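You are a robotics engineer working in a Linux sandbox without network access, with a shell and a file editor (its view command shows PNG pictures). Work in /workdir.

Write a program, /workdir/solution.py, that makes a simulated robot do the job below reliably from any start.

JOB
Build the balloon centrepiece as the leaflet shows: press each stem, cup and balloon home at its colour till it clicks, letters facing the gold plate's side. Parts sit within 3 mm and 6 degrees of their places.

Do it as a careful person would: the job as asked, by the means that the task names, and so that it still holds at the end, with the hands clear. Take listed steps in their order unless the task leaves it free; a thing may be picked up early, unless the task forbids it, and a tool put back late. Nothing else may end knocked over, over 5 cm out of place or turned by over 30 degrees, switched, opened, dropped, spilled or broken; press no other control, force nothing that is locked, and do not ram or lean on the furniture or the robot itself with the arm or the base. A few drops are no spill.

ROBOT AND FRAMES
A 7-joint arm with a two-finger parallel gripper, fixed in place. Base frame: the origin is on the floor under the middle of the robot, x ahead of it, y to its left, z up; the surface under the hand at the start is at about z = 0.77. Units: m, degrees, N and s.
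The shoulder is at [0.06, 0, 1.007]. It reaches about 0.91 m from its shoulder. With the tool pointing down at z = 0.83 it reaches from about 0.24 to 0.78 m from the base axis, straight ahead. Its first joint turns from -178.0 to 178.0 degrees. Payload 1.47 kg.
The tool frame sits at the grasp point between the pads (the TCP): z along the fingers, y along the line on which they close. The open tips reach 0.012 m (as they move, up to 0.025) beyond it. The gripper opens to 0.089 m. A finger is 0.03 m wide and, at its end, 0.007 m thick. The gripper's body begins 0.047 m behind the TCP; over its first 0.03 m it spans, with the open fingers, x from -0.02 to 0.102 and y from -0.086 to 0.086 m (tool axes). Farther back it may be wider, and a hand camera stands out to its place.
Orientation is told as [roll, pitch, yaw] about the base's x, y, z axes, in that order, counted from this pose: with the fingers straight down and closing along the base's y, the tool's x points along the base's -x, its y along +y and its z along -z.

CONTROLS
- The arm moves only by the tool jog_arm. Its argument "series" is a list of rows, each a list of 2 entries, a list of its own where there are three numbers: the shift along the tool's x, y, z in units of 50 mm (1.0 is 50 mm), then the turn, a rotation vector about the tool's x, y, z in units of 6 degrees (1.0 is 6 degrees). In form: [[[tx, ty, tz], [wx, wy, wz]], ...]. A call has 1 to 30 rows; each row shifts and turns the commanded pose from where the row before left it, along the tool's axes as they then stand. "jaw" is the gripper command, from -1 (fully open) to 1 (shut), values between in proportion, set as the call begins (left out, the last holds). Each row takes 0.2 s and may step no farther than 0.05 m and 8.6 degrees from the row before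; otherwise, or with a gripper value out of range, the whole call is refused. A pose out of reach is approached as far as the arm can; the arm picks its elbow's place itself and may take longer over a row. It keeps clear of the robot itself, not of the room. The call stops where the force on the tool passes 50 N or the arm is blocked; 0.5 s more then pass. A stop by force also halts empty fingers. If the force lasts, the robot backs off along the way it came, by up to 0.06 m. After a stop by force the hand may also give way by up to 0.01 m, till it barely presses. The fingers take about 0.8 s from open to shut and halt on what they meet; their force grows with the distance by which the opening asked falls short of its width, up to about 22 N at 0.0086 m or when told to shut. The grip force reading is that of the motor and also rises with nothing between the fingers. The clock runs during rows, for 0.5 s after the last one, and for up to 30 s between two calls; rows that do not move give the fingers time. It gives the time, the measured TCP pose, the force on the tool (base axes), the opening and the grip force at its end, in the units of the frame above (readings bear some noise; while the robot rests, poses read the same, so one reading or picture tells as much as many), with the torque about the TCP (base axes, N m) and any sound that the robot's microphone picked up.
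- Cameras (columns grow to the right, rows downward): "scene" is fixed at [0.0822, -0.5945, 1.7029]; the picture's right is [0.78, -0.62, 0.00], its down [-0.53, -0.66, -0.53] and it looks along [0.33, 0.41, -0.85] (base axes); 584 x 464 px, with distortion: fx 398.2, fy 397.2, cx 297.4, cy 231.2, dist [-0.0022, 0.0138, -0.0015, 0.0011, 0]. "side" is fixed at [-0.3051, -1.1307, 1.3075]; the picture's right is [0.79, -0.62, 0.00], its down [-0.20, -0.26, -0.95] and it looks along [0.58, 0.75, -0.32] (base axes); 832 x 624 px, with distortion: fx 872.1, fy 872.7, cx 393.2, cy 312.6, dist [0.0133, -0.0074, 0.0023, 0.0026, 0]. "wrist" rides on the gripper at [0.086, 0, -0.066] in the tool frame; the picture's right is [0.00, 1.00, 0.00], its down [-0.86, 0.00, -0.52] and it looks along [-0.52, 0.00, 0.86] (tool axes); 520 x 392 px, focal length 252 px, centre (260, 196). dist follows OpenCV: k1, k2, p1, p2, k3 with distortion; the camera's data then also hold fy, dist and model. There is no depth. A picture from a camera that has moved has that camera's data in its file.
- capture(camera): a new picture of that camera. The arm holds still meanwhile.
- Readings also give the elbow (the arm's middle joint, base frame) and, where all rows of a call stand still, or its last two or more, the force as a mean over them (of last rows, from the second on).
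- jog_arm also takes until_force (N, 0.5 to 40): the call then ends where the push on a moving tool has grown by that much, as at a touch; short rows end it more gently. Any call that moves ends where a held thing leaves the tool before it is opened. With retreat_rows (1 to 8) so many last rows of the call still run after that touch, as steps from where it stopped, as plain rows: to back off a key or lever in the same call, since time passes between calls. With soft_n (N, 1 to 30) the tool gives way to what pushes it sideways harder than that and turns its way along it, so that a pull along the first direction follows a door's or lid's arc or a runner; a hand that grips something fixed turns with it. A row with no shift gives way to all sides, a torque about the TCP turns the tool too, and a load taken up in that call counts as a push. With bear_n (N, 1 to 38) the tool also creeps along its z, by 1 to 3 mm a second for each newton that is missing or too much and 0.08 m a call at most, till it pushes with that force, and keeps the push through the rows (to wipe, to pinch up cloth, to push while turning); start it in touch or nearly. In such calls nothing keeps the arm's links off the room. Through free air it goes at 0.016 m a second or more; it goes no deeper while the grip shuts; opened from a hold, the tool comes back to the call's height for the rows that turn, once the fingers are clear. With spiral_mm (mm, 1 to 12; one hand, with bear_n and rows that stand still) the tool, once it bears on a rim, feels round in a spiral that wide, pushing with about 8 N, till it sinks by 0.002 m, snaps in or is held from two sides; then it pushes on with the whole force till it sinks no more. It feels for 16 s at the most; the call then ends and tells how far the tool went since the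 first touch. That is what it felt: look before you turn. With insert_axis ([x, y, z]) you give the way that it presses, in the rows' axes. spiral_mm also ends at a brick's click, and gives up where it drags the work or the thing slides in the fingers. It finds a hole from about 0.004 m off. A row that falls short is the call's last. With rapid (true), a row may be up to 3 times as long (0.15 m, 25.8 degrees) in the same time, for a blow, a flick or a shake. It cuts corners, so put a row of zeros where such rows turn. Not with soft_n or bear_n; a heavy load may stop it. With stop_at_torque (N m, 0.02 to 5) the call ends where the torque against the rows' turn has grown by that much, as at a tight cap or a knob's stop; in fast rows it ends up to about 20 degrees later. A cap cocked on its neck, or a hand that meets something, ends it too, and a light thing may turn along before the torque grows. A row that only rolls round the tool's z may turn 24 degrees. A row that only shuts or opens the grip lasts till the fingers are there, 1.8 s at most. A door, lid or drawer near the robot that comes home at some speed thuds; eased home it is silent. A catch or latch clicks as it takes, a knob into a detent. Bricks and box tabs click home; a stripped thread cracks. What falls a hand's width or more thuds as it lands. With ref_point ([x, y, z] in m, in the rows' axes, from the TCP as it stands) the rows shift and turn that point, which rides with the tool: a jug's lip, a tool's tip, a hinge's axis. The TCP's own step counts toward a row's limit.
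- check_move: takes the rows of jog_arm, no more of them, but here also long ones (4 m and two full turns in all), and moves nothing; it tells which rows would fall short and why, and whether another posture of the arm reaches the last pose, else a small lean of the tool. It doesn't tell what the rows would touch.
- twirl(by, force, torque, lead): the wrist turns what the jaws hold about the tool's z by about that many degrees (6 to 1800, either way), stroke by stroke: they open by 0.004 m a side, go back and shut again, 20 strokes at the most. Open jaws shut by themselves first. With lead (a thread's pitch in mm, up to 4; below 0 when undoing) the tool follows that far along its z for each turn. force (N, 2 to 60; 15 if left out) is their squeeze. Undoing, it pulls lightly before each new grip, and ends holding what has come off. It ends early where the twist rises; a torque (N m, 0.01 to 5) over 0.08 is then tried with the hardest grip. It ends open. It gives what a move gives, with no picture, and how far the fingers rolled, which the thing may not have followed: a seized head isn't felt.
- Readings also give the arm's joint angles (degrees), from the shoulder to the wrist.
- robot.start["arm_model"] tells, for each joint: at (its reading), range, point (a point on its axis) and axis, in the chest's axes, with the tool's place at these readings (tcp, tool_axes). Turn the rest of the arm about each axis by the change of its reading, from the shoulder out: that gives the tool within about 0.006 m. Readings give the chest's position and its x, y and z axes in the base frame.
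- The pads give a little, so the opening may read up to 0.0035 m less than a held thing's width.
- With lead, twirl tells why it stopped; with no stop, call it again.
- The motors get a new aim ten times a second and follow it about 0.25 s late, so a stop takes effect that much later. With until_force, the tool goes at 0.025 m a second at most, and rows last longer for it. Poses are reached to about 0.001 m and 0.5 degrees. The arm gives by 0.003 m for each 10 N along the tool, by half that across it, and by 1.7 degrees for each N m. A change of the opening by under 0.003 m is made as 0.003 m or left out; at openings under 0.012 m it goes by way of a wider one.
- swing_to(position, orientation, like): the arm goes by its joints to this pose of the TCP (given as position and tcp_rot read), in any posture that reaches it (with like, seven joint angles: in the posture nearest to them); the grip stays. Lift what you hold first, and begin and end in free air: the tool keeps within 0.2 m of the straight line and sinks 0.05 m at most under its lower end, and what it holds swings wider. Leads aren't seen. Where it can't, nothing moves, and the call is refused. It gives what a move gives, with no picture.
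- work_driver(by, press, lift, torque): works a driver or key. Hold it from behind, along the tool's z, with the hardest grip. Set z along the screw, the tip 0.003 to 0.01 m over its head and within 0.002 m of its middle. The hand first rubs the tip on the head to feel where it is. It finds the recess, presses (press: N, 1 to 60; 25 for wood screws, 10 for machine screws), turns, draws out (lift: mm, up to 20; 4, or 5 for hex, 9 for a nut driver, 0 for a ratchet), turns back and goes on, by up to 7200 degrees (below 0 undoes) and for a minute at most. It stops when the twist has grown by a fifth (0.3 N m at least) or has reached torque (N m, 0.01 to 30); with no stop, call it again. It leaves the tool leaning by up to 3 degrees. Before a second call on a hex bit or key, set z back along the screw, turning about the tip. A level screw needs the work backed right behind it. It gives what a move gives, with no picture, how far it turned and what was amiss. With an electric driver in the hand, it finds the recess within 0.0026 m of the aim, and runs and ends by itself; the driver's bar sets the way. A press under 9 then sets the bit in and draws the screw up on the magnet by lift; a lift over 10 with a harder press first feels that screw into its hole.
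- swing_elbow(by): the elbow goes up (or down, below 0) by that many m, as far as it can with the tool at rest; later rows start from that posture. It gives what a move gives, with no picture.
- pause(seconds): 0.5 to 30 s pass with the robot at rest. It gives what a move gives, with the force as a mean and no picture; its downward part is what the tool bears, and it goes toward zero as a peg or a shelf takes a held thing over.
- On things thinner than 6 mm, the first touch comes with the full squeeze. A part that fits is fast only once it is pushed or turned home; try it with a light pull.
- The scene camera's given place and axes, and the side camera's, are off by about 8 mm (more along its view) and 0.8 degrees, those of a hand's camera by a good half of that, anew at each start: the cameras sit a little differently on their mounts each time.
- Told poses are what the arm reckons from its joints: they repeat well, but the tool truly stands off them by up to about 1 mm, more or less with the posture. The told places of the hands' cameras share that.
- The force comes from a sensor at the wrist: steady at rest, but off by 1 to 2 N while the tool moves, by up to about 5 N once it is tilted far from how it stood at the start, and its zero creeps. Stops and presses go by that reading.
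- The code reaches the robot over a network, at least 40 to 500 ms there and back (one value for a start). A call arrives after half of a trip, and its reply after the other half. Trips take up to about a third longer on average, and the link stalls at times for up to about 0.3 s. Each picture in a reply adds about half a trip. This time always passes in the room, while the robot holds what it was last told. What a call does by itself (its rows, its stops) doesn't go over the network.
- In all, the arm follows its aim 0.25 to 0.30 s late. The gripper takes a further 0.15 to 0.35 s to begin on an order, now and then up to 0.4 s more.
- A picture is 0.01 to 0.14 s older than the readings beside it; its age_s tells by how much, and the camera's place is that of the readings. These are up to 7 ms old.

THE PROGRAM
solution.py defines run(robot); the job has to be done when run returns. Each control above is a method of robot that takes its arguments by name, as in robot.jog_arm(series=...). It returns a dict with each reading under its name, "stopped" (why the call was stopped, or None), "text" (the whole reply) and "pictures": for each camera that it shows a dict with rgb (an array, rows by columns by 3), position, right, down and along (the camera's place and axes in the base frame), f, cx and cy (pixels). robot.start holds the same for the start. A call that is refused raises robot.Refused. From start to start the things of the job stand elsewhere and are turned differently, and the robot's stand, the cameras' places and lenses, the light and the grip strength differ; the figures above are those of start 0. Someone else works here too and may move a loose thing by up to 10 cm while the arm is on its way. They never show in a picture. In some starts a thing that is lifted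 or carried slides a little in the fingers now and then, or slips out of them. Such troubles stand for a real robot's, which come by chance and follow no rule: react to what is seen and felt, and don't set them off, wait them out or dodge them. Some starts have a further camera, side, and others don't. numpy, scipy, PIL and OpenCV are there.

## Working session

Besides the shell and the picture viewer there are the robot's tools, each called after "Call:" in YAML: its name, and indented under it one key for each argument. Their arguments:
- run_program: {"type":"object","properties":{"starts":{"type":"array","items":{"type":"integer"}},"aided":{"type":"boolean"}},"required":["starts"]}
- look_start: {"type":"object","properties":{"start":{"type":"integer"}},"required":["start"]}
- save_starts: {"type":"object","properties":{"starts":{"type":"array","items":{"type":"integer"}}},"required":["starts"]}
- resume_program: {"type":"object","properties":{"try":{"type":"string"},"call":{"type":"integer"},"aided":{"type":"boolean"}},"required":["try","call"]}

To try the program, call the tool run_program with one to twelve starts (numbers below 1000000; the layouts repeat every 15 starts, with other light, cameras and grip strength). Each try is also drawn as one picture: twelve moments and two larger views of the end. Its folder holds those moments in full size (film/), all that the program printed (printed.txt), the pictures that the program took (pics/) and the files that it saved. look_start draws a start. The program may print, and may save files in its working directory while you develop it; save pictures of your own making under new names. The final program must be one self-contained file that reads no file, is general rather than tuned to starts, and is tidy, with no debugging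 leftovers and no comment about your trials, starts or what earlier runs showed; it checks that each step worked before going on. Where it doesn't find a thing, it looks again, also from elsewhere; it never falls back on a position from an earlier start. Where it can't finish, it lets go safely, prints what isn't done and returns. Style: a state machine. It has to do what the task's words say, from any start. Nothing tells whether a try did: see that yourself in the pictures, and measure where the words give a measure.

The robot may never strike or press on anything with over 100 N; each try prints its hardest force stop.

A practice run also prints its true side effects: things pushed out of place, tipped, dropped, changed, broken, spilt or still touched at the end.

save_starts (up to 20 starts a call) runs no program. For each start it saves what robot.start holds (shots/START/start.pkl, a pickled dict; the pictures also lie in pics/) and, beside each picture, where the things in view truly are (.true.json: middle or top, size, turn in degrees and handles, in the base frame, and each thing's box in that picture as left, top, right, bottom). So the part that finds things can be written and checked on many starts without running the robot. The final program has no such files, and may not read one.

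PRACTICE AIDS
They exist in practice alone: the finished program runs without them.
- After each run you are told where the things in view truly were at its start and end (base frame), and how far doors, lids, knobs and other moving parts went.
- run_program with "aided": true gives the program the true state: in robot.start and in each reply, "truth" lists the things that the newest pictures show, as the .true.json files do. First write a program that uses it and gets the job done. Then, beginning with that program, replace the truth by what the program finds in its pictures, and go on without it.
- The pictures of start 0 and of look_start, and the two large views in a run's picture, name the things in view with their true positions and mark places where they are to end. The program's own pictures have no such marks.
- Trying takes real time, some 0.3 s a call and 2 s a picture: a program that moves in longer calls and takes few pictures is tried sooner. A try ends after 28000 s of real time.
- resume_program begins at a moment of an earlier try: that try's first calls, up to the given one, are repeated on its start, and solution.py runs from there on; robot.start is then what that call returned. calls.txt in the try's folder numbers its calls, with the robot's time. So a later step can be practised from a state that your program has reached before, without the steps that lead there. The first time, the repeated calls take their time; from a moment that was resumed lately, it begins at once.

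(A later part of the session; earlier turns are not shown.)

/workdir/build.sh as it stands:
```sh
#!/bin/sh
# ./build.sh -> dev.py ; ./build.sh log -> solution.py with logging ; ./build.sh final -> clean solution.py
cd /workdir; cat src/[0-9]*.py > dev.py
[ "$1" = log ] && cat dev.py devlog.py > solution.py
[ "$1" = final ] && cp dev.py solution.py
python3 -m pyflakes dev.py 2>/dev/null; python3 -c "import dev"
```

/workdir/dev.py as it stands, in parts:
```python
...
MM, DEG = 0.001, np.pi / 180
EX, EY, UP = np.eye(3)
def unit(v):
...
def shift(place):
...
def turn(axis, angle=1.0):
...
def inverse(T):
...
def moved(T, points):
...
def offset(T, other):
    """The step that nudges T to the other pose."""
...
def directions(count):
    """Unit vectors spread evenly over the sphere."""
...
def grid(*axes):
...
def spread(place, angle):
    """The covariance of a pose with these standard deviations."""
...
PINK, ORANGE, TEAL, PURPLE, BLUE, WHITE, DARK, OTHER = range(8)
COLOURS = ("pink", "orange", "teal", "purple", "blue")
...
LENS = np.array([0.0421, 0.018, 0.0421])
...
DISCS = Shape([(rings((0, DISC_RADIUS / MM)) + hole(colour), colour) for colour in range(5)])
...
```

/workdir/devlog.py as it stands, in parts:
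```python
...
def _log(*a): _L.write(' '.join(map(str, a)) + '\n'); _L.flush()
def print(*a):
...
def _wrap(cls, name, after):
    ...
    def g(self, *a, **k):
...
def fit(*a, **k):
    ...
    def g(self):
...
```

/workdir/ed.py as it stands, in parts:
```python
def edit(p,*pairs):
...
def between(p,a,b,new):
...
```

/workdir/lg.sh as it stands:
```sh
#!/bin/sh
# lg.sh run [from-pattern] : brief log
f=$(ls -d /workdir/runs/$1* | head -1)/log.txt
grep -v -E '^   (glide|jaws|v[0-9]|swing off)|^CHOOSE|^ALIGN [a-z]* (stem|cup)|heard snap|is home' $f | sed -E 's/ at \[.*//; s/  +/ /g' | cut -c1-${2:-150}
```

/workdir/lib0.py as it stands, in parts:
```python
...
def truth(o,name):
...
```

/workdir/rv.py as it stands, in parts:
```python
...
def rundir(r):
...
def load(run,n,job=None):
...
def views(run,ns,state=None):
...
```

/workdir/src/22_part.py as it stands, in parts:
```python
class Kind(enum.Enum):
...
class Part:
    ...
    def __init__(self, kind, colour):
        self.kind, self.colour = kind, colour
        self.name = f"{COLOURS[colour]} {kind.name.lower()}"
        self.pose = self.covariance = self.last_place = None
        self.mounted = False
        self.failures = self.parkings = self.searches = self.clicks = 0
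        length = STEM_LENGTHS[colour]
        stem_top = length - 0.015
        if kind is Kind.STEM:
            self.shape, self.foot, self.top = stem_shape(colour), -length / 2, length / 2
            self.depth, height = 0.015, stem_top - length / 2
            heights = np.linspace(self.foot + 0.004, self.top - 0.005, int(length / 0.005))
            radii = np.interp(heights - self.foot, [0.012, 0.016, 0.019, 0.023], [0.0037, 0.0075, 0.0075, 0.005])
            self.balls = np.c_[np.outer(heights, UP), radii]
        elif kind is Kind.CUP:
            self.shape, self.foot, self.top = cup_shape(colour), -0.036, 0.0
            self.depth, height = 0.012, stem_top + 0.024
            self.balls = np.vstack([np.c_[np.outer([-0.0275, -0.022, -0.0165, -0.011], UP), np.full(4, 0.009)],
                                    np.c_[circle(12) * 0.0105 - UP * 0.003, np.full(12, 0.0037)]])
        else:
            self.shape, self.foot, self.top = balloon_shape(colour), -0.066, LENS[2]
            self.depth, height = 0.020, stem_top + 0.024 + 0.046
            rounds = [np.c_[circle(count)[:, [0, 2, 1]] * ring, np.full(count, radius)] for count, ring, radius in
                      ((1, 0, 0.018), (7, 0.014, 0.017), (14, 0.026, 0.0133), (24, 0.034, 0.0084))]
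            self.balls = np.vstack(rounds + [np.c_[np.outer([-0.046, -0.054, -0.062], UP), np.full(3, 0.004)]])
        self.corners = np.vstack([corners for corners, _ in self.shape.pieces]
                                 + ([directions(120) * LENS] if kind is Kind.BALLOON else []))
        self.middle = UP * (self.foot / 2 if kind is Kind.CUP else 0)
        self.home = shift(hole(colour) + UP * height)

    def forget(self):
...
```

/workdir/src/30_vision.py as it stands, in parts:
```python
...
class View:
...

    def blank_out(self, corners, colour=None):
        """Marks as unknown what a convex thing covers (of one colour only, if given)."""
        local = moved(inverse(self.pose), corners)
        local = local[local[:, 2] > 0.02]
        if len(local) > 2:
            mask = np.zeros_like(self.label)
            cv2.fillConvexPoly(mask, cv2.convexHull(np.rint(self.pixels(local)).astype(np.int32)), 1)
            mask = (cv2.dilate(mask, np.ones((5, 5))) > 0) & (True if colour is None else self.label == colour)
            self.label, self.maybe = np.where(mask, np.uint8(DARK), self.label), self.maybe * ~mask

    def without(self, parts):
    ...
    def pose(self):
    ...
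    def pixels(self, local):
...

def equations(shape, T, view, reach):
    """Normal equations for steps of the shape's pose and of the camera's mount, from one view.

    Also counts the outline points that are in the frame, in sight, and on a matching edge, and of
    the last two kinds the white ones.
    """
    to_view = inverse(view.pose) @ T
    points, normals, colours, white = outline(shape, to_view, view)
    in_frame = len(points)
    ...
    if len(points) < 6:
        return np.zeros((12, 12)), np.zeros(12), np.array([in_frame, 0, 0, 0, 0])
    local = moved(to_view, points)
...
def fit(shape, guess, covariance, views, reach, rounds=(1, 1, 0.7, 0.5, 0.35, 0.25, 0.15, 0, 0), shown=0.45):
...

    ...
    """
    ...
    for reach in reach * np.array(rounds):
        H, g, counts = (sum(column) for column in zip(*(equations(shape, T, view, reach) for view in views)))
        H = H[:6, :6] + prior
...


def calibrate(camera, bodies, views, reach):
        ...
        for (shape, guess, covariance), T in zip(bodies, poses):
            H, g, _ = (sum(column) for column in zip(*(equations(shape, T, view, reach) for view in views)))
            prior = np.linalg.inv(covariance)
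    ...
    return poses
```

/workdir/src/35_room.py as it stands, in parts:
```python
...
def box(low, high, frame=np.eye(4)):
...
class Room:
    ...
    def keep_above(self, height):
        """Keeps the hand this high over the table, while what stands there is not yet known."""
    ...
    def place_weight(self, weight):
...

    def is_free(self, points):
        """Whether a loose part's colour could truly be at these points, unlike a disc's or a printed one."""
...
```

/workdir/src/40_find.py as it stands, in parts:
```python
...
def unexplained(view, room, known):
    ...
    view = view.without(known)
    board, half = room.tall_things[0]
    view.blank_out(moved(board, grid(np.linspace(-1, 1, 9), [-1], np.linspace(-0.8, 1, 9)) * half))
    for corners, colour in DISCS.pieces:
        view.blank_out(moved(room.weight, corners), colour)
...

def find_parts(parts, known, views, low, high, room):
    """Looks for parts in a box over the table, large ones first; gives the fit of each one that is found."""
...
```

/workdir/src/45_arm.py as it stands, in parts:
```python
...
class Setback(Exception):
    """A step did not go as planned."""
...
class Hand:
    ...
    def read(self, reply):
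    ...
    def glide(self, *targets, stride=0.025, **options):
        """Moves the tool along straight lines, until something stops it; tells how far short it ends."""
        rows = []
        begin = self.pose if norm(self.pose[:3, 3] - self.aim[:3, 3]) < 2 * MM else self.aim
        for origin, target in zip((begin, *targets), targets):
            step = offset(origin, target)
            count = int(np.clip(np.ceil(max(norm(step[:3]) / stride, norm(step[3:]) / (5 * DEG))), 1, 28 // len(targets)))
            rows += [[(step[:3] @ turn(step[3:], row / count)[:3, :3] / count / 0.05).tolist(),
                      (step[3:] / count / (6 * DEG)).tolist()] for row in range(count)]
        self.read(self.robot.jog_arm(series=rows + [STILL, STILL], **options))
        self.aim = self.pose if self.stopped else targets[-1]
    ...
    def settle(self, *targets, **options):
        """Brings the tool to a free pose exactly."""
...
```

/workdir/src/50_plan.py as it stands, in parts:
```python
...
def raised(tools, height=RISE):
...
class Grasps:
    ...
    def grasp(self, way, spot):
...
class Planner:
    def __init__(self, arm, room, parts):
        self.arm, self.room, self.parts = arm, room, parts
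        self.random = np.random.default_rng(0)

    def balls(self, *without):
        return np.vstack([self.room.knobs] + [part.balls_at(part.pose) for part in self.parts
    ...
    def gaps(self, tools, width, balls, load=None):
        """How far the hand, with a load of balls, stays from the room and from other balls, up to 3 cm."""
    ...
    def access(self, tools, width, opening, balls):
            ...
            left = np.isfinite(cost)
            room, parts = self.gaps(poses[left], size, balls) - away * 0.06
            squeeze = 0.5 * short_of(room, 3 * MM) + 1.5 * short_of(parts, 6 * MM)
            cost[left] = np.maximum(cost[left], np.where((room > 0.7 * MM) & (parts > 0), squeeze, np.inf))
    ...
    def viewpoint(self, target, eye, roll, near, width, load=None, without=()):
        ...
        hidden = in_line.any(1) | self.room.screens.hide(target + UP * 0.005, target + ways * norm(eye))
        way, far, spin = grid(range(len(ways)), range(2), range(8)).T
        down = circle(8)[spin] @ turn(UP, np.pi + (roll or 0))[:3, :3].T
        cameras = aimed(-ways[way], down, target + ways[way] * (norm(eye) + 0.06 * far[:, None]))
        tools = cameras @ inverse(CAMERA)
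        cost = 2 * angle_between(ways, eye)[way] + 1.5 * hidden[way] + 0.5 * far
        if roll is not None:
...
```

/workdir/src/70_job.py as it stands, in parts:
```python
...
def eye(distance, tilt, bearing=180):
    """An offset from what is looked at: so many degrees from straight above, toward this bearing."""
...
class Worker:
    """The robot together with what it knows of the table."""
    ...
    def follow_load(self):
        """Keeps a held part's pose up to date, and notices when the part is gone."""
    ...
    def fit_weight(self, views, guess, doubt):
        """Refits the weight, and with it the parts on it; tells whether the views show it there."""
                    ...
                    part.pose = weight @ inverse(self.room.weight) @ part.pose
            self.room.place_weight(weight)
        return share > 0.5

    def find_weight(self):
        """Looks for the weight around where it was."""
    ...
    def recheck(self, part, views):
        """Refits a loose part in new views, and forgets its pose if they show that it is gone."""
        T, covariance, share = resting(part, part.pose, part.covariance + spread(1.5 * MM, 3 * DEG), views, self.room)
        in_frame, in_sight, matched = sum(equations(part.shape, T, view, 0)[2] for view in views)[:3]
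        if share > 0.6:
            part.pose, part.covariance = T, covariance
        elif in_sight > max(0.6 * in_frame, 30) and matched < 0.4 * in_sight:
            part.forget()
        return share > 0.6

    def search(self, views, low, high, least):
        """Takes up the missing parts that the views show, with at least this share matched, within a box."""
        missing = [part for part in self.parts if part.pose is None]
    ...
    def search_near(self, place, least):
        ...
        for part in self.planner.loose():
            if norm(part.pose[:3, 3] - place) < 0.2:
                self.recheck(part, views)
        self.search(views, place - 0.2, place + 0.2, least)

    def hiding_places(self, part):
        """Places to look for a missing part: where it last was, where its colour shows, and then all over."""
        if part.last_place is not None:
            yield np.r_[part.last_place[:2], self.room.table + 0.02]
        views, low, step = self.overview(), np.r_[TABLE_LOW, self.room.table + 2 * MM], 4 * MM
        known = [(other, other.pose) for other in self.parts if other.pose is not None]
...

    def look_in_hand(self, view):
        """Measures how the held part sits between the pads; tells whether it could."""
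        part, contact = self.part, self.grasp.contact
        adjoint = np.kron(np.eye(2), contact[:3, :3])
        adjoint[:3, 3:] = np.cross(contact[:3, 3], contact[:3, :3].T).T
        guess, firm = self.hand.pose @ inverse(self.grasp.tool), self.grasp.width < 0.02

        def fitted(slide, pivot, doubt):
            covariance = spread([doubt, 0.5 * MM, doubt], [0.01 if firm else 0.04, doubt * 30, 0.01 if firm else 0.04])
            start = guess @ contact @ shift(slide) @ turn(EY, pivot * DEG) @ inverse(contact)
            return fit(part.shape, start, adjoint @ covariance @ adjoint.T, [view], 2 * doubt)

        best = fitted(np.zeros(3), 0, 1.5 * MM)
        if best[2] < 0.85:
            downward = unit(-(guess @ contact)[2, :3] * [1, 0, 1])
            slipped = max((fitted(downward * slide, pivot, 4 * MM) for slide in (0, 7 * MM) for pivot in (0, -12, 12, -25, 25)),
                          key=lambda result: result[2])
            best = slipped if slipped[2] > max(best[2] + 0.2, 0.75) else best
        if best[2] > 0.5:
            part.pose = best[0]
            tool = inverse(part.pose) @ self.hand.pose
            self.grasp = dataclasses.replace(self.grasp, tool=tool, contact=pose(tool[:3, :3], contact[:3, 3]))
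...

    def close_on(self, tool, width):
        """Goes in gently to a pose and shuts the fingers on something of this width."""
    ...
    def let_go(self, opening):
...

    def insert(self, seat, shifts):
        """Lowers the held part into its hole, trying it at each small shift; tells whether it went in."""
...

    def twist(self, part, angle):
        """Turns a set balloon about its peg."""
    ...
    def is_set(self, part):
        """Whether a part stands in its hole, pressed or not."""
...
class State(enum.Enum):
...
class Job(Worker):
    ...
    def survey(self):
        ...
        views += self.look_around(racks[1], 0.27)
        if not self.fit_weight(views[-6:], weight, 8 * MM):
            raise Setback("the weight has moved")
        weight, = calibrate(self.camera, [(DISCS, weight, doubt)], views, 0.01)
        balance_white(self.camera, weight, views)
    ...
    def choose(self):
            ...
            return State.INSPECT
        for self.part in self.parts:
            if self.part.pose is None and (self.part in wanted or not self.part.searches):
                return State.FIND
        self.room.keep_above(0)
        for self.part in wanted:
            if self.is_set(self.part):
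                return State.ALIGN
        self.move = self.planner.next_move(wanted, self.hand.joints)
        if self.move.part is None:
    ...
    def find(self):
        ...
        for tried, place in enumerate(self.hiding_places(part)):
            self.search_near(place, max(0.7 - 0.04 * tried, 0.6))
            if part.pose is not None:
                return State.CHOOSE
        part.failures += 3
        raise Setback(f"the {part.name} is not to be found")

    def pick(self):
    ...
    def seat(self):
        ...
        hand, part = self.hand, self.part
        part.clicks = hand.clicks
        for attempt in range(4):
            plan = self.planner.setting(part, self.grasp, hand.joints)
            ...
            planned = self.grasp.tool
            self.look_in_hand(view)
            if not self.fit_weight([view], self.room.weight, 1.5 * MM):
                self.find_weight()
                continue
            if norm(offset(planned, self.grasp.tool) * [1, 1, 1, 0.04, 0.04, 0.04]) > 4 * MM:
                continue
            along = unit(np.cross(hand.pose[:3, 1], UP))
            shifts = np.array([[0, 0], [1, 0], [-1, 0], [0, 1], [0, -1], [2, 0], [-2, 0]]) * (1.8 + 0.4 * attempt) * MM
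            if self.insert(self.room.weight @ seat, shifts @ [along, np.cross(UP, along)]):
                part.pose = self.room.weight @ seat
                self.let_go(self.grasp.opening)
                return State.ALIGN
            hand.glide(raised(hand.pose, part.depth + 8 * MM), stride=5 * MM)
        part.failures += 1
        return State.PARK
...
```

Call:
resume_program:
  try: "016_start4"
  call: 551

```text
start 4: the program crashed; ended at 1260 s after 48 calls; force stops 0; side effects: balloon foil pink is still touched; picture: runs/017_start4/film.png
truly, at the start (base frame, m): balloon weight middle [0.606, -0.106, 0.787], turned -93.0 degrees; pink balloon stem middle [0.643, 0.273, 0.777], turned 0.0 degrees; orange balloon stem middle [0.603, 0.131, 0.831], turned -86.0 degrees; teal balloon stem middle [0.592, 0.29, 0.853], turned -86.0 degrees; purple balloon stem middle [0.597, 0.211, 0.831], turned -86.0 degrees; blue balloon stem middle [0.569, 0.17, 0.785], turned 13.0 degrees; pink balloon cup middle [0.51, 0.165, 0.796], turned -86.0 degrees; orange balloon cup middle [0.478, 0.304, 0.787], turned 167.0 degrees; teal balloon cup middle [0.513, 0.125, 0.796], turned -86.0 degrees; purple balloon cup middle [0.505, 0.244, 0.796], turned -86.0 degrees; blue balloon cup middle [0.508, 0.205, 0.796], turned -86.0 degrees; pink foil balloon middle [0.647, -0.39, 0.832], turned -90.0 degrees; orange foil balloon middle [0.511, -0.551, 0.792], turned -20.0 degrees; teal foil balloon middle [0.601, -0.55, 0.793], turned -1.0 degrees; purple foil balloon middle [0.526, -0.436, 0.828], turned -105.0 degrees; blue foil balloon middle [0.562, -0.441, 0.832], turned -96.0 degrees
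truly, at the end (base frame, m): balloon weight middle [0.606, -0.106, 0.787], turned -93.0 degrees; pink balloon stem middle [0.614, 0.05, 0.817], turned -14.0 degrees; orange balloon stem middle [0.61, -0.028, 0.839], turned -110.0 degrees; teal balloon stem middle [0.606, -0.106, 0.862], turned -122.0 degrees; purple balloon stem middle [0.602, -0.184, 0.839], turned -122.0 degrees; blue balloon stem middle [0.598, -0.262, 0.817], turned -152.0 degrees; pink balloon cup middle [0.614, 0.05, 0.85], turned -103.0 degrees; orange balloon cup middle [0.61, -0.028, 0.895], turned 105.0 degrees; teal balloon cup middle [0.606, -0.106, 0.94], turned -109.0 degrees; purple balloon cup middle [0.602, -0.184, 0.895], turned -153.0 degrees; blue balloon cup middle [0.598, -0.262, 0.85], turned -143.0 degrees; pink foil balloon middle [0.613, 0.045, 0.93], turned 86.0 degrees; orange foil balloon middle [0.511, -0.551, 0.792], turned -20.0 degrees; teal foil balloon middle [0.601, -0.55, 0.793], turned -1.0 degrees; purple foil balloon middle [0.527, -0.436, 0.828], turned -106.0 degrees; blue foil balloon middle [0.598, -0.262, 0.902], turned -94.0 degrees
F0 [ 1.4  1.2 -0.4]
plain8 0 0 [ -0.6  -0.1 -13.6] rot [-0.1  0.1  0.1] [1.3 2.  0.9] stopped in row 21: the force on the tool 0
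plain8 3 0 [  1.6   0.3 -13.4] rot [-0.   0.3  0.2] [-0.6  2.6  1.6] stopped in row 20: the force on the tool 0
plain8 -3 0 [ -3.3  -0.2 -13.3] rot [-0.2 -0.1  0. ] [2.2 2.3 1.3] stopped in row 21: the force on the tool 0
plain8 0 3 [  0.7   2.4 -13.9] rot [ 0.   0.1 -0. ] [0.7 1.3 0. ] stopped in row 20: the force on the tool 0
plain8 0 -3 [ -0.7  -1.1 -13.5] rot [-0.7  0.2  0.2] [1.8 3.8 0.2] stopped in row 21: the force on the tool 0
soft1 0 0 [ -0.5  -0.5 -13.1] rot [ 0.3 -0.1  0.1] [1.7 2.7 0.1] stopped in row 18: the force on the tool 0
soft1 3 0 [  1.3   0.3 -13. ] rot [-0.4  0.   0.2] [0.1 2.2 0.1] stopped in row 18: the force on the tool 0
soft1 -3 0 [ -2.2   0.  -13.8] rot [-0.5 -0.1 -0.1] [2.  1.7 1.2] stopped in row 20: the force on the tool 0
soft1 0 3 [ -1.3   1.5 -23.3] rot [-0.2  0.5  0.3] [1.8 1.1 0.4]  0
Traceback (most recent call last):
  File "solution.py", line 1994, in run
    hand.settle(above, stride=5 * MM)
    ~~~~~~~~~~~^^^^^^^^^^^^^^^^^^^^^^
  File "solution.py", line 1049, in settle
    raise Setback(f"the hand ended {miss / MM:.0f} mm short ({self.stopped})")
<run_path>.Setback: the hand ended 4 mm short (None)
```

```bash
cd /workdir && python3 - <<'E'
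from ed import *
edit('30_vision.py',
('''    def blank_out(self, corners, colour=None):
        """Marks as unknown what a convex thing covers (of one colour only, if given)."""
        local = moved(inverse(self.pose), corners)
        local = local[local[:, 2] > 0.02]
        if len(local) > 2:
            mask = np.zeros_like(self.label)
            cv2.fillConvexPoly(mask, cv2.convexHull(np.rint(self.pixels(local)).astype(np.int32)), 1)
            mask = (cv2.dilate(mask, np.ones((5, 5))) > 0) & (True if colour is None else self.label == colour)
            self.label, self.maybe = np.where(mask, np.uint8(DARK), self.label), self.maybe * ~mask
''','''    def covered_by(self, *things):
        """The pixels that some convex things cover, each given by its corners."""
        mask, into = np.zeros_like(self.label), inverse(self.pose)
        for corners in things:
            local = moved(into, corners)
            local = local[local[:, 2] > 0.02]
            if len(local) > 2:
                cv2.fillConvexPoly(mask, cv2.convexHull(np.rint(self.pixels(local)).astype(np.int32)), 1)
        return mask

    def blank_out(self, corners, colour=None):
        """Marks as unknown what a convex thing covers (of one colour only, if given)."""
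        mask = cv2.dilate(self.covered_by(corners), np.ones((5, 5))) > 0
        mask &= True if colour is None else self.label == colour
        self.label, self.maybe = np.where(mask, np.uint8(DARK), self.label), self.maybe * ~mask
'''),
('''def equations(shape, T, view, reach):
    """Normal equations for steps of the shape's pose and of the camera's mount, from one view.

    Also counts the outline points that are in the frame, in sight, and on a matching edge, and of
    the last two kinds the white ones.
    """
    to_view''','''def equations(shape, T, views, reach):
    """Normal equations for steps of the shape's pose and of the camera's mount.

    Also counts the outline points that are in the frame, in sight, and on a matching edge, and of
    the last two kinds the white ones.
    """
    sums = [np.zeros((12, 12)), np.zeros(12), np.zeros(5)]
    for view in views:
        for total, term in zip(sums, view_equations(shape, T, view, reach)):
            total += term
    return sums


def view_equations(shape, T, view, reach):
    to_view'''),
("        return np.zeros((12, 12)), np.zeros(12), np.array([in_frame, 0, 0, 0, 0])","        return 0, 0, [in_frame, 0, 0, 0, 0]"),
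("H, g, counts = (sum(column) for column in zip(*(equations(shape, T, view, reach) for view in views)))","H, g, counts = equations(shape, T, views, reach)"),
("H, g, _ = (sum(column) for column in zip(*(equations(shape, T, view, reach) for view in views)))","H, g, _ = equations(shape, T, views, reach)"))
edit('22_part.py',
("        self.mounted = False\n","        self.mounted = self.sure = False\n"))
edit('35_room.py',
('''    def is_free(self, points):''','''    def print_corners(self):
        """Points that span the leaflet's printed face."""
        board, half = self.tall_things[0]
        return moved(board, grid(np.linspace(-1, 1, 9), [-1], np.linspace(-0.8, 1, 9)) * half)

    def is_free(self, points):'''))
edit('40_find.py',
('''    board, half = room.tall_things[0]
    view.blank_out(moved(board, grid(np.linspace(-1, 1, 9), [-1], np.linspace(-0.8, 1, 9)) * half))
''','''    view.blank_out(room.print_corners())
'''),
('''def find_parts(''','''def best_overlap(part, poses, view, background):
    """The pose whose outline best takes in the part's colour, which is the first unless another is clearly better."""
    view = copy.copy(view)
    for corners in background:
        view.blank_out(corners, part.colour)
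    against = (view.label != DARK) & (view.maybe >> part.colour & 1 == 0)
    evidence = np.float32((view.label == part.colour) - 0.7 * against)
    pieces = [corners[::2] for corners, colour in part.shape.pieces if colour != WHITE]
    pieces += [directions(150) * LENS] if part.kind is Kind.BALLOON else []
    masks = (view.covered_by(*(moved(T, corners) for corners in pieces)) for T in poses)
    scores, areas = np.transpose([(cv2.mean(evidence, mask)[0], cv2.countNonZero(mask)) for mask in masks])
    gains = scores * areas - scores[0] * areas[0]
    telling = np.abs(evidence)[view.covered_by(*(moved(poses[0], corners) for corners in pieces)) > 0].sum()
    return gains, telling


def find_parts('''))
edit('50_plan.py',
("        self.random = np.random.default_rng(0)\n","        self.random = np.random.default_rng(0)\n        self.daring = 0\n"),
("            room, parts = self.gaps(poses[left], size, balls) - away * 0.06\n","            room, parts = self.gaps(poses[left], size, balls) - away * 0.06 + self.daring\n"),
("way, far, spin = grid(range(len(ways)), range(2), range(8)).T","way, far, spin = grid(range(len(ways)), (0, 1, 2, 4), range(8)).T"),
("(norm(eye) + 0.06 * far[:, None])","(norm(eye) + 0.05 * far[:, None])"),
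("1.5 * hidden[way] + 0.5 * far","1.5 * hidden[way] + 0.4 * far"))
edit('70_job.py',
("sum(equations(part.shape, T, view, 0)[2] for view in views)[:3]","equations(part.shape, T, views, 0)[2][:3]"),
('''        """Takes up the missing parts that the views show, with at least this share matched, within a box."""''',
 '''        """Takes up the missing parts that the views show within a box; they are sure if this share is matched."""'''),
("""            part.pose, part.covariance = T, covariance
            if share < least:
                part.forget()
""","""            part.pose, part.covariance, part.sure = T, covariance, share > least
"""),
("""            if norm(part.pose[:3, 3] - place) < 0.2:
                self.recheck(part, views)
        self.search(""","""            if norm(part.pose[:3, 3] - place) < 0.2 and part.sure:
                self.recheck(part, views)
            elif norm(part.pose[:3, 3] - place) < 0.1 and views:
                part.forget()
        self.search("""),
("""        if part.last_place is not None:
            yield np.r_[part.last_place[:2], self.room.table + 0.02]
""","""        if part.pose is not None:
            yield part.pose[:3, 3]
        if part.last_place is not None:
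            yield np.r_[part.last_place[:2], self.room.table + 0.02]
"""),
("""            if part.pose is not None:
                return State.CHOOSE
        part.failures += 3""","""            if part.pose is not None and part.sure:
                return State.CHOOSE
        part.failures += 3"""),
("max(0.7 - 0.04 * tried, 0.6))","max(0.66 - 0.05 * tried, 0.55))"),
("""        for self.part in self.parts:
            if self.part.pose is None and (self.part in wanted or not self.part.searches):
                return State.FIND
        self.room.keep_above(0)
        for self.part in wanted:
            if self.is_set(self.part):
                return State.ALIGN
""","""        missing = [part for part in self.parts if part.pose is None and (part in wanted or not part.searches)]
        self.room.keep_above(max([part.top - part.foot + 0.02 for part in missing], default=0))
        for self.part in missing + [part for part in wanted if not part.sure]:
            return State.FIND
        for self.part in wanted:
            if self.is_set(self.part):
                return State.ALIGN
        self.planner.daring = min(min(part.failures for part in wanted) * 0.4 * MM, 1.6 * MM)
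"""),
("""        if not self.fit_weight(views[-6:], weight, 8 * MM):
            raise Setback("the weight has moved")
""",""),
("""        room.place_weight(weight)
        if not (room.find_racks""","""        room.place_weight(weight)
        if not self.fit_weight(views, weight, MM):
            raise Setback("the views disagree about the weight")
        if not (room.find_racks"""),
("""            along = unit(np.cross(hand.pose[:3, 1], UP))
            shifts = np.array([[0, 0], [1, 0], [-1, 0], [0, 1], [0, -1], [2, 0], [-2, 0]]) * (1.8 + 0.4 * attempt) * MM
            if self.insert(self.room.weight @ seat, shifts @ [along, np.cross(UP, along)]):
                part.pose = self.room.weight @ seat
                self.let_go(self.grasp.opening)
                return State.ALIGN
            hand.glide(raised(hand.pose, part.depth + 8 * MM), stride=5 * MM)
""","""            if self.insert(self.room.weight @ seat):
                part.pose = self.room.weight @ seat
                self.let_go(self.grasp.opening)
                return State.ALIGN
            hand.glide(raised(hand.pose, part.depth + 8 * MM), stride=5 * MM)
            misses += 1
            if misses == 2:
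                break
"""),
("""        part.clicks = hand.clicks
        for attempt in range(4):""","""        part.clicks, misses = hand.clicks, 0
        for _ in range(5):"""))
between('70_job.py','    def insert(','    def twist(','''    def insert(self, seat):
        """Lowers the held part into its hole, dabbing where the hole is likeliest; tells whether it went in."""
        hand, part, tool = self.hand, self.part, seat @ self.grasp.tool
        shifts = grid(*[np.arange(-6, 6.1, 0.25) * MM] * 2, [0])
        belief, aside, lowest = 1 / (1 + np.sum(shifts ** 2, 1) / (3 * MM) ** 2) ** 2, np.zeros(3), np.inf
        hand.settle(raised(tool, part.depth + 5 * MM), stride=5 * MM, until_force=4)
        above = hand.pose
        for _ in range(24):
            over = shift(aside) @ raised(tool, above[2, 3] - tool[2, 3])
            hand.glide(above, over, shift(aside) @ raised(tool, -4 * MM), stride=1.3 * MM, until_force=3)
            self.follow_load()
            reached = hand.pose[:3, 3] - tool[:3, 3]
            if hand.clicks > part.clicks or (hand.stopped and reached[2] < 5.5 * MM):
                return True
            if not hand.stopped:
                return False
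            on_slope, lowest = part.kind is Kind.BALLOON and reached[2] > lowest + 2 * MM, min(lowest, reached[2])
            distances = norm(shifts - reached * [1, 1, 0], axis=1)
            belief *= 1 - 0.95 * np.exp(-(distances / ((2.8 if on_slope else 1.2) * MM)) ** 4)
            belief *= 1 - 0.3 * np.exp(-(norm(shifts - aside, axis=1) / MM) ** 4)
            aside = shifts[ndimage.gaussian_filter(belief.reshape(49, 49), 2.5).argmax()]
            above = raised(hand.pose, 4 * MM)
        return False

''')
edit('45_arm.py',
("""        rows = []
        begin = self.pose if norm(self.pose[:3, 3] - self.aim[:3, 3]) < 2 * MM else self.aim
        for origin, target in zip((begin, *targets), targets):
            step = offset(origin, target)
            count = int(np.clip(np.ceil(max(norm(step[:3]) / stride, norm(step[3:]) / (5 * DEG))), 1, 28 // len(targets)))
            rows += [[(step[:3] @ turn(step[3:], row / count)[:3, :3] / count / 0.05).tolist(),
                      (step[3:] / count / (6 * DEG)).tolist()] for row in range(count)]
""","""        begin = self.pose if norm(self.pose[:3, 3] - self.aim[:3, 3]) < 2 * MM else self.aim
        steps = np.array([offset(origin, target) for origin, target in zip((begin, *targets), targets)])
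        counts = np.maximum(norm(steps[:, :3], axis=1) / stride, norm(steps[:, 3:], axis=1) / (5 * DEG)) + 1e-6
        counts = np.ceil(counts * min(1, (28 - len(steps)) / counts.sum())).astype(int)
        rows = [[(step[:3] @ turn(step[3:], row / count)[:3, :3] / count / 0.05).tolist(),
                 (step[3:] / count / (6 * DEG)).tolist()] for step, count in zip(steps, counts) for row in range(count)]
"""))
E
./build.sh; cat > tmp/t32.py <<'E'
import sys; sys.path.insert(0,'/workdir')
from rv import *
import re
NM={Kind.STEM: 'balloon stem', Kind.CUP: 'balloon cup', Kind.BALLOON: 'foil balloon'}; OFF={Kind.STEM: 0, Kind.CUP: .018, Kind.BALLOON: .012}
for r in sys.argv[1:]:
  run=rundir(r); L=open(run+'/log.txt').read()
  for n in re.findall(r'v(\d+) c\d+\n  inhand',L):
    j,v=load(run,int(n)); g=j.grasp; T0=j.hand.pose@inverse(g.tool); p=j.part; c=g.contact
    t=v.truth.get(f'{COLOURS[p.colour]} {NM[p.kind]}')
    down=unit(-(T0@c)[2,:3]*[1,0,1])
    hyp=np.vstack([[0,0],grid(np.arange(-4,17,2),np.arange(-30,31,5))])
    poses=T0@c@shift(np.outer(hyp[:,0],down)*MM)@turn(EY,hyp[:,1]*DEG)@inverse(c)
    bg=[j.room.print_corners()]+[moved(j.room.weight,k) for k,_ in DISCS.pieces]+[moved(o.pose,o.corners) for o in j.parts if o is not p and o.pose is not None and o.colour==p.colour]
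    t0=time.time(); gains,tel=best_overlap(p,poses,v,bg); k=gains.argmax()
    print(n,p.name,f'w{g.width*1e3:.0f}',hyp[k],f'gain {gains[k]:.0f} of {tel:.0f} = {gains[k]/tel:.2f}',t and np.round((T0[:3,3]-T0[:3,2]*OFF[p.kind]-t['centre'])*1e3,1))
print(time.time()-t0)
E
python3 tmp/t32.py 015_start1 016_start4
```

```text
019 teal stem w10 [14 -5] gain 69 of 1141 = 0.06 [-1.3 -0.3 -1.8]
021 pink stem w10 [ 0 -5] gain 2 of 304 = 0.01 [ 0.6  0.  -0.5]
024 pink stem w10 [0 0] gain 0 of 1294 = 0.00 [ 0.3  0.3 -0.6]
025 pink stem w10 [0 0] gain 0 of 1285 = 0.00 [ 0.3  0.4 -1. ]
027 purple stem w10 [  8 -10] gain 59 of 710 = 0.08 [ 0.  -0.1 -1.1]
029 orange stem w10 [  8 -10] gain 113 of 921 = 0.12 [-0.3  0.3 -0.4]
031 blue stem w15 [-2  5] gain 55 of 804 = 0.07 [0.8 0.7 0.9]
037 blue stem w10 [2 5] gain 51 of 541 = 0.09 [1.1 0.4 0.5]
039 teal cup w28 [ 2 -5] gain 34 of 1805 = 0.02 [-0.4  0.  -0.7]
041 blue cup w28 [ 2 -5] gain 44 of 2424 = 0.02 [0.3 0.9 0.1]
043 orange cup w28 [0 0] gain 0 of 3089 = 0.00 [ 0.4 -0.3  0.4]
045 purple cup w28 [ 2 -5] gain 30 of 2738 = 0.01 [ 0.2 -0.7 -0.8]
047 pink cup w28 [0 0] gain 0 of 3062 = 0.00 [ 0.2  1.2 -0. ]
053 pink balloon w84 [ 4 -5] gain 59 of 24390 = 0.00 [-0.3  0.2  0.1]
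056 blue balloon w36 [ -2 -30] gain 94 of 12687 = 0.01 [ 0.2  1.1 -0.8]
059 purple balloon w84 [ 0 10] gain 390 of 18370 = 0.02 [-2.4 -0.4 -0.4]
062 orange balloon w84 [2 0] gain 703 of 27876 = 0.03 [ 0.9 -0.5  1.4]
078 orange balloon w84 [2 5] gain 1316 of 27270 = 0.05 [ 2.2 -0.3  1.1]
096 teal balloon w84 [ 4 15] gain 360 of 15563 = 0.02 [-1.4  0.1  0.9]
102 teal balloon w84 [  4 -15] gain 143 of 24278 = 0.01 [ 1.7 -0.3  1. ]
036 purple stem w10 [ 14 -15] gain 18 of 716 = 0.03 [-1.4 -0.7 -0.2]
038 teal stem w10 [12 -5] gain 92 of 1566 = 0.06 [ 0.   0.2 -0.9]
040 orange stem w10 [ 8 -5] gain 160 of 2138 = 0.08 [0.9 1.  0.4]
042 pink stem w10 [ 0 30] gain 22 of 385 = 0.06 [-0.6 -0.8  0. ]
048 blue stem w55 [0 0] gain 0 of 1998 = 0.00 [ 0.2  0.  -0.2]
054 blue stem w10 [0 5] gain 26 of 684 = 0.04 [ 0.2 -0.5 -1.2]
060 blue stem w10 [0 0] gain 0 of 874 = 0.00 [-0.1 -0.5 -0.2]
062 blue cup w28 [ 2 -5] gain 23 of 3029 = 0.01 [-0.6 -0.3 -1. ]
064 teal cup w28 [ 2 -5] gain 64 of 2956 = 0.02 [-0.6 -0.2 -1.1]
066 pink cup w28 [0 0] gain 0 of 3349 = 0.00 [-1.3  0.7 -0.4]
067 pink cup w28 [0 0] gain 0 of 3371 = 0.00 [ 0.3  0.3 -1.1]
069 purple cup w28 [ 2 -5] gain 91 of 2167 = 0.04 [-0.6  0.3  0.1]
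071 orange cup w18 [-4 20] gain 157 of 2075 = 0.08 [-0.2 -0.  -0.6]
073 pink balloon w36 [  0 -20] gain 25 of 11615 = 0.00 [-1.  -0.1  0.3]
074 pink balloon w36 [ -4 -30] gain 251 of 10251 = 0.02 [-1.  -9.  -9.4]
075 pink balloon w36 [  0 -10] gain 22 of 11135 = 0.00 [-0.6 -5.7 -3. ]
076 pink balloon w36 [0 0] gain 0 of 10930 = 0.00 [-1.1 -5.7 -3.8]
077 pink balloon w36 [  0 -10] gain 23 of 11194 = 0.00 [-1.5 -6.5 -4.4]
087 blue balloon w84 [ -2 -10] gain 609 of 23758 = 0.03 [-0.1  0.1 -0.1]
090 pink balloon w84 [0 0] gain 0 of 12177 = 0.00 [ 0.5  0.2 -0.5]
091 pink balloon w84 [ 0 -5] gain 6 of 12906 = 0.00 [-0.8 -0.1 -1.3]
092 pink balloon w84 [-2  0] gain 170 of 12878 = 0.01 [-0.6  1.1 -1.1]
095 purple balloon w84 [10 15] gain 748 of 12102 = 0.06 [-2.3 -0.3  0. ]
098 orange balloon w84 [  2 -10] gain 67 of 8338 = 0.01 [-1.4 -1.4  0.6]
102 teal balloon w84 [-2 10] gain 176 of 26787 = 0.01 [-0.3  1.2 -1.6]
108 teal balloon w84 [ 2 -5] gain 114 of 12439 = 0.01 [ 0.8 -0.2  0.3]
109 teal balloon w84 [  2 -10] gain 72 of 12925 = 0.01 [-0.   0.7 -0.2]
0.01979351043701172
```

```bash
cd /workdir && python3 - <<'E'
from ed import *
edit('40_find.py',
("""    scores, areas = np.transpose([(cv2.mean(evidence, mask)[0], cv2.countNonZero(mask)) for mask in masks])
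    gains = scores * areas - scores[0] * areas[0]
    telling = np.abs(evidence)[view.covered_by(*(moved(poses[0], corners) for corners in pieces)) > 0].sum()
    return gains, telling
""","""    scores, weights = np.transpose([(evidence[mask].sum(), np.abs(evidence[mask]).sum()) for mask in masks])
    scores[0] += 0.13 * weights[0] + 40
    return poses[scores.argmax()]
"""),
("for corners in pieces)) for T in poses)","for corners in pieces)) > 0 for T in poses)"))
between('70_job.py','    def look_in_hand(','    def close_on(','''    def look_in_hand(self, view):
        """Measures how the held part sits between the pads, where it may have slid down or pivoted."""
        part, contact = self.part, self.grasp.contact
        pads = self.hand.pose @ inverse(self.grasp.tool) @ contact
        slides, pivots = np.vstack([[0, 0], grid(np.arange(-4, 17, 2) * MM, np.arange(-30, 31, 5) * DEG)]).T
        poses = pads @ shift(np.outer(slides, unit(-pads[2, :3] * [1, 0, 1]))) @ turn(EY, pivots) @ inverse(contact)
        background = [self.room.print_corners(), moved(self.room.weight, DISCS.pieces[part.colour][0])]
        background += [moved(other.pose, other.corners) for other in self.parts
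                       if other.colour == part.colour and other.pose is not None and other is not part]
        part.pose = best_overlap(part, poses, view, background)
        adjoint = np.kron(np.eye(2), contact[:3, :3])
        adjoint[:3, 3:] = np.cross(contact[:3, 3], contact[:3, :3].T).T
        wobble = 0.01 if self.grasp.width < 0.02 else 0.03
        covariance = adjoint @ spread(np.array([1.2, 0.5, 1.2]) * MM, [wobble, 0.03, wobble]) @ adjoint.T
        T, _, share = fit(part.shape, part.pose, covariance, [view], 3 * MM, shown=0.3)
        if share > 0.55:
            part.pose = T
        tool = inverse(part.pose) @ self.hand.pose
        self.grasp = dataclasses.replace(self.grasp, tool=tool, contact=pose(tool[:3, :3], contact[:3, 3]))

''')
edit('70_job.py',
("""            self.look_in_hand(view)
            if not self.fit_weight([view], self.room.weight, 1.5 * MM):
                self.find_weight()
                continue
""","""            if not self.fit_weight([view], self.room.weight, 1.5 * MM):
                self.find_weight()
                continue
            self.look_in_hand(view)
"""))
E
sed -i 's/_wrap(Hand, .glide., lambda s, r, \*t, \*\*k: _log(f"   glide c{_S\[.call.\]-1} miss/_wrap(Hand, "glide", lambda s, r, *t, **k: _log(f"   {chr(100)+chr(97)+chr(98) if len(t) == 3 else chr(103)+chr(108)+chr(105)+chr(100)+chr(101)} c{_S[chr(99)+chr(97)+chr(108)+chr(108)]-1} miss/' devlog.py; grep -n "chr(100)" devlog.py | cut -c1-80; python3 - <<'E'
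s=open('/workdir/devlog.py').read()
i=s.index('_wrap(Hand, "glide"'); j=s.index('\n',i)
s=s[:i]+'''def _gl(s, r, *t, **k):
    _log(f"   {'dab' if len(t) == 3 else 'glide'} c{_S['call']-1} miss{(s.pose[:3,3]-t[-1][:3,3])*1e3} F{s.force} w{s.width*1e3:.1f}", k.get('until_force', ''), (s.stopped or '')[:17], (t[-1][:2, 3] * 1e3) if len(t) == 3 else '')
_wrap(Hand, 'glide', _gl)
_ins = Worker.insert
def _ins2(s, seat):
    c = _S['call']; r = _ins(s, seat); _log(f"  insert {s.part.name} {r} calls {_S['call']-c} at", (s.hand.pose @ inverse(s.grasp.tool) - seat)[:3, 3] * 1e3); return r
Worker.insert = _ins2'''+s[j:]
open('/workdir/devlog.py','w').write(s)
E
sed -i 's/(glide|jaws/(glide|dab|jaws/' lg.sh; ./build.sh log; python3 - <<'E'
import sys; sys.path.insert(0,'/workdir')
from rv import *
j,v=load('016_start4',73); t=time.time(); j.look_in_hand(v); print(time.time()-t)
E
```

```text
26:_wrap(Hand, "glide", lambda s, r, *t, **k: _log(f"   {chr(100)+chr(97)+chr(98
0.04311490058898926
```

```bash
cd /workdir; ls; wc -l src/*; cat build.sh; cat lg.sh; ls runs 2>/dev/null | tail -20
```

```text
__pycache__
build.sh
cal0.py
colstat.py
dev.py
devlog.py
dv.py
ed.py
he0.npy
lg.sh
lib0.py
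mont.py
ortho.py
pics
runs
rv.py
shots
solution.py
src
start0
tmp
   105 src/10_base.py
    84 src/20_parts.py
    53 src/22_part.py
   259 src/30_vision.py
   212 src/35_room.py
   198 src/40_find.py
   186 src/45_arm.py
   429 src/50_plan.py
   500 src/70_job.py
  2026 total
#!/bin/sh
# ./build.sh -> dev.py ; ./build.sh log -> solution.py with logging ; ./build.sh final -> clean solution.py
cd /workdir; cat src/[0-9]*.py > dev.py
[ "$1" = log ] && cat dev.py devlog.py > solution.py
[ "$1" = final ] && cp dev.py solution.py
python3 -m pyflakes dev.py 2>/dev/null; python3 -c "import dev"
#!/bin/sh
# lg.sh run [from-pattern] : brief log
f=$(ls -d /workdir/runs/$1* | head -1)/log.txt
grep -v -E '^   (glide|dab|jaws|v[0-9]|swing off)|^CHOOSE|^ALIGN [a-z]* (stem|cup)|heard snap|is home' $f | sed -E 's/ at \[.*//; s/  +/ /g' | cut -c1-${2:-150}
009_start0
010_start0
011_start0
012_start1
012_start10
012_start12
012_start14
012_start2
012_start4
012_start6
012_start8
013_start0
014_start0
015_start0
015_start1
016_start2
016_start3
016_start4
016_start5
017_start4
```

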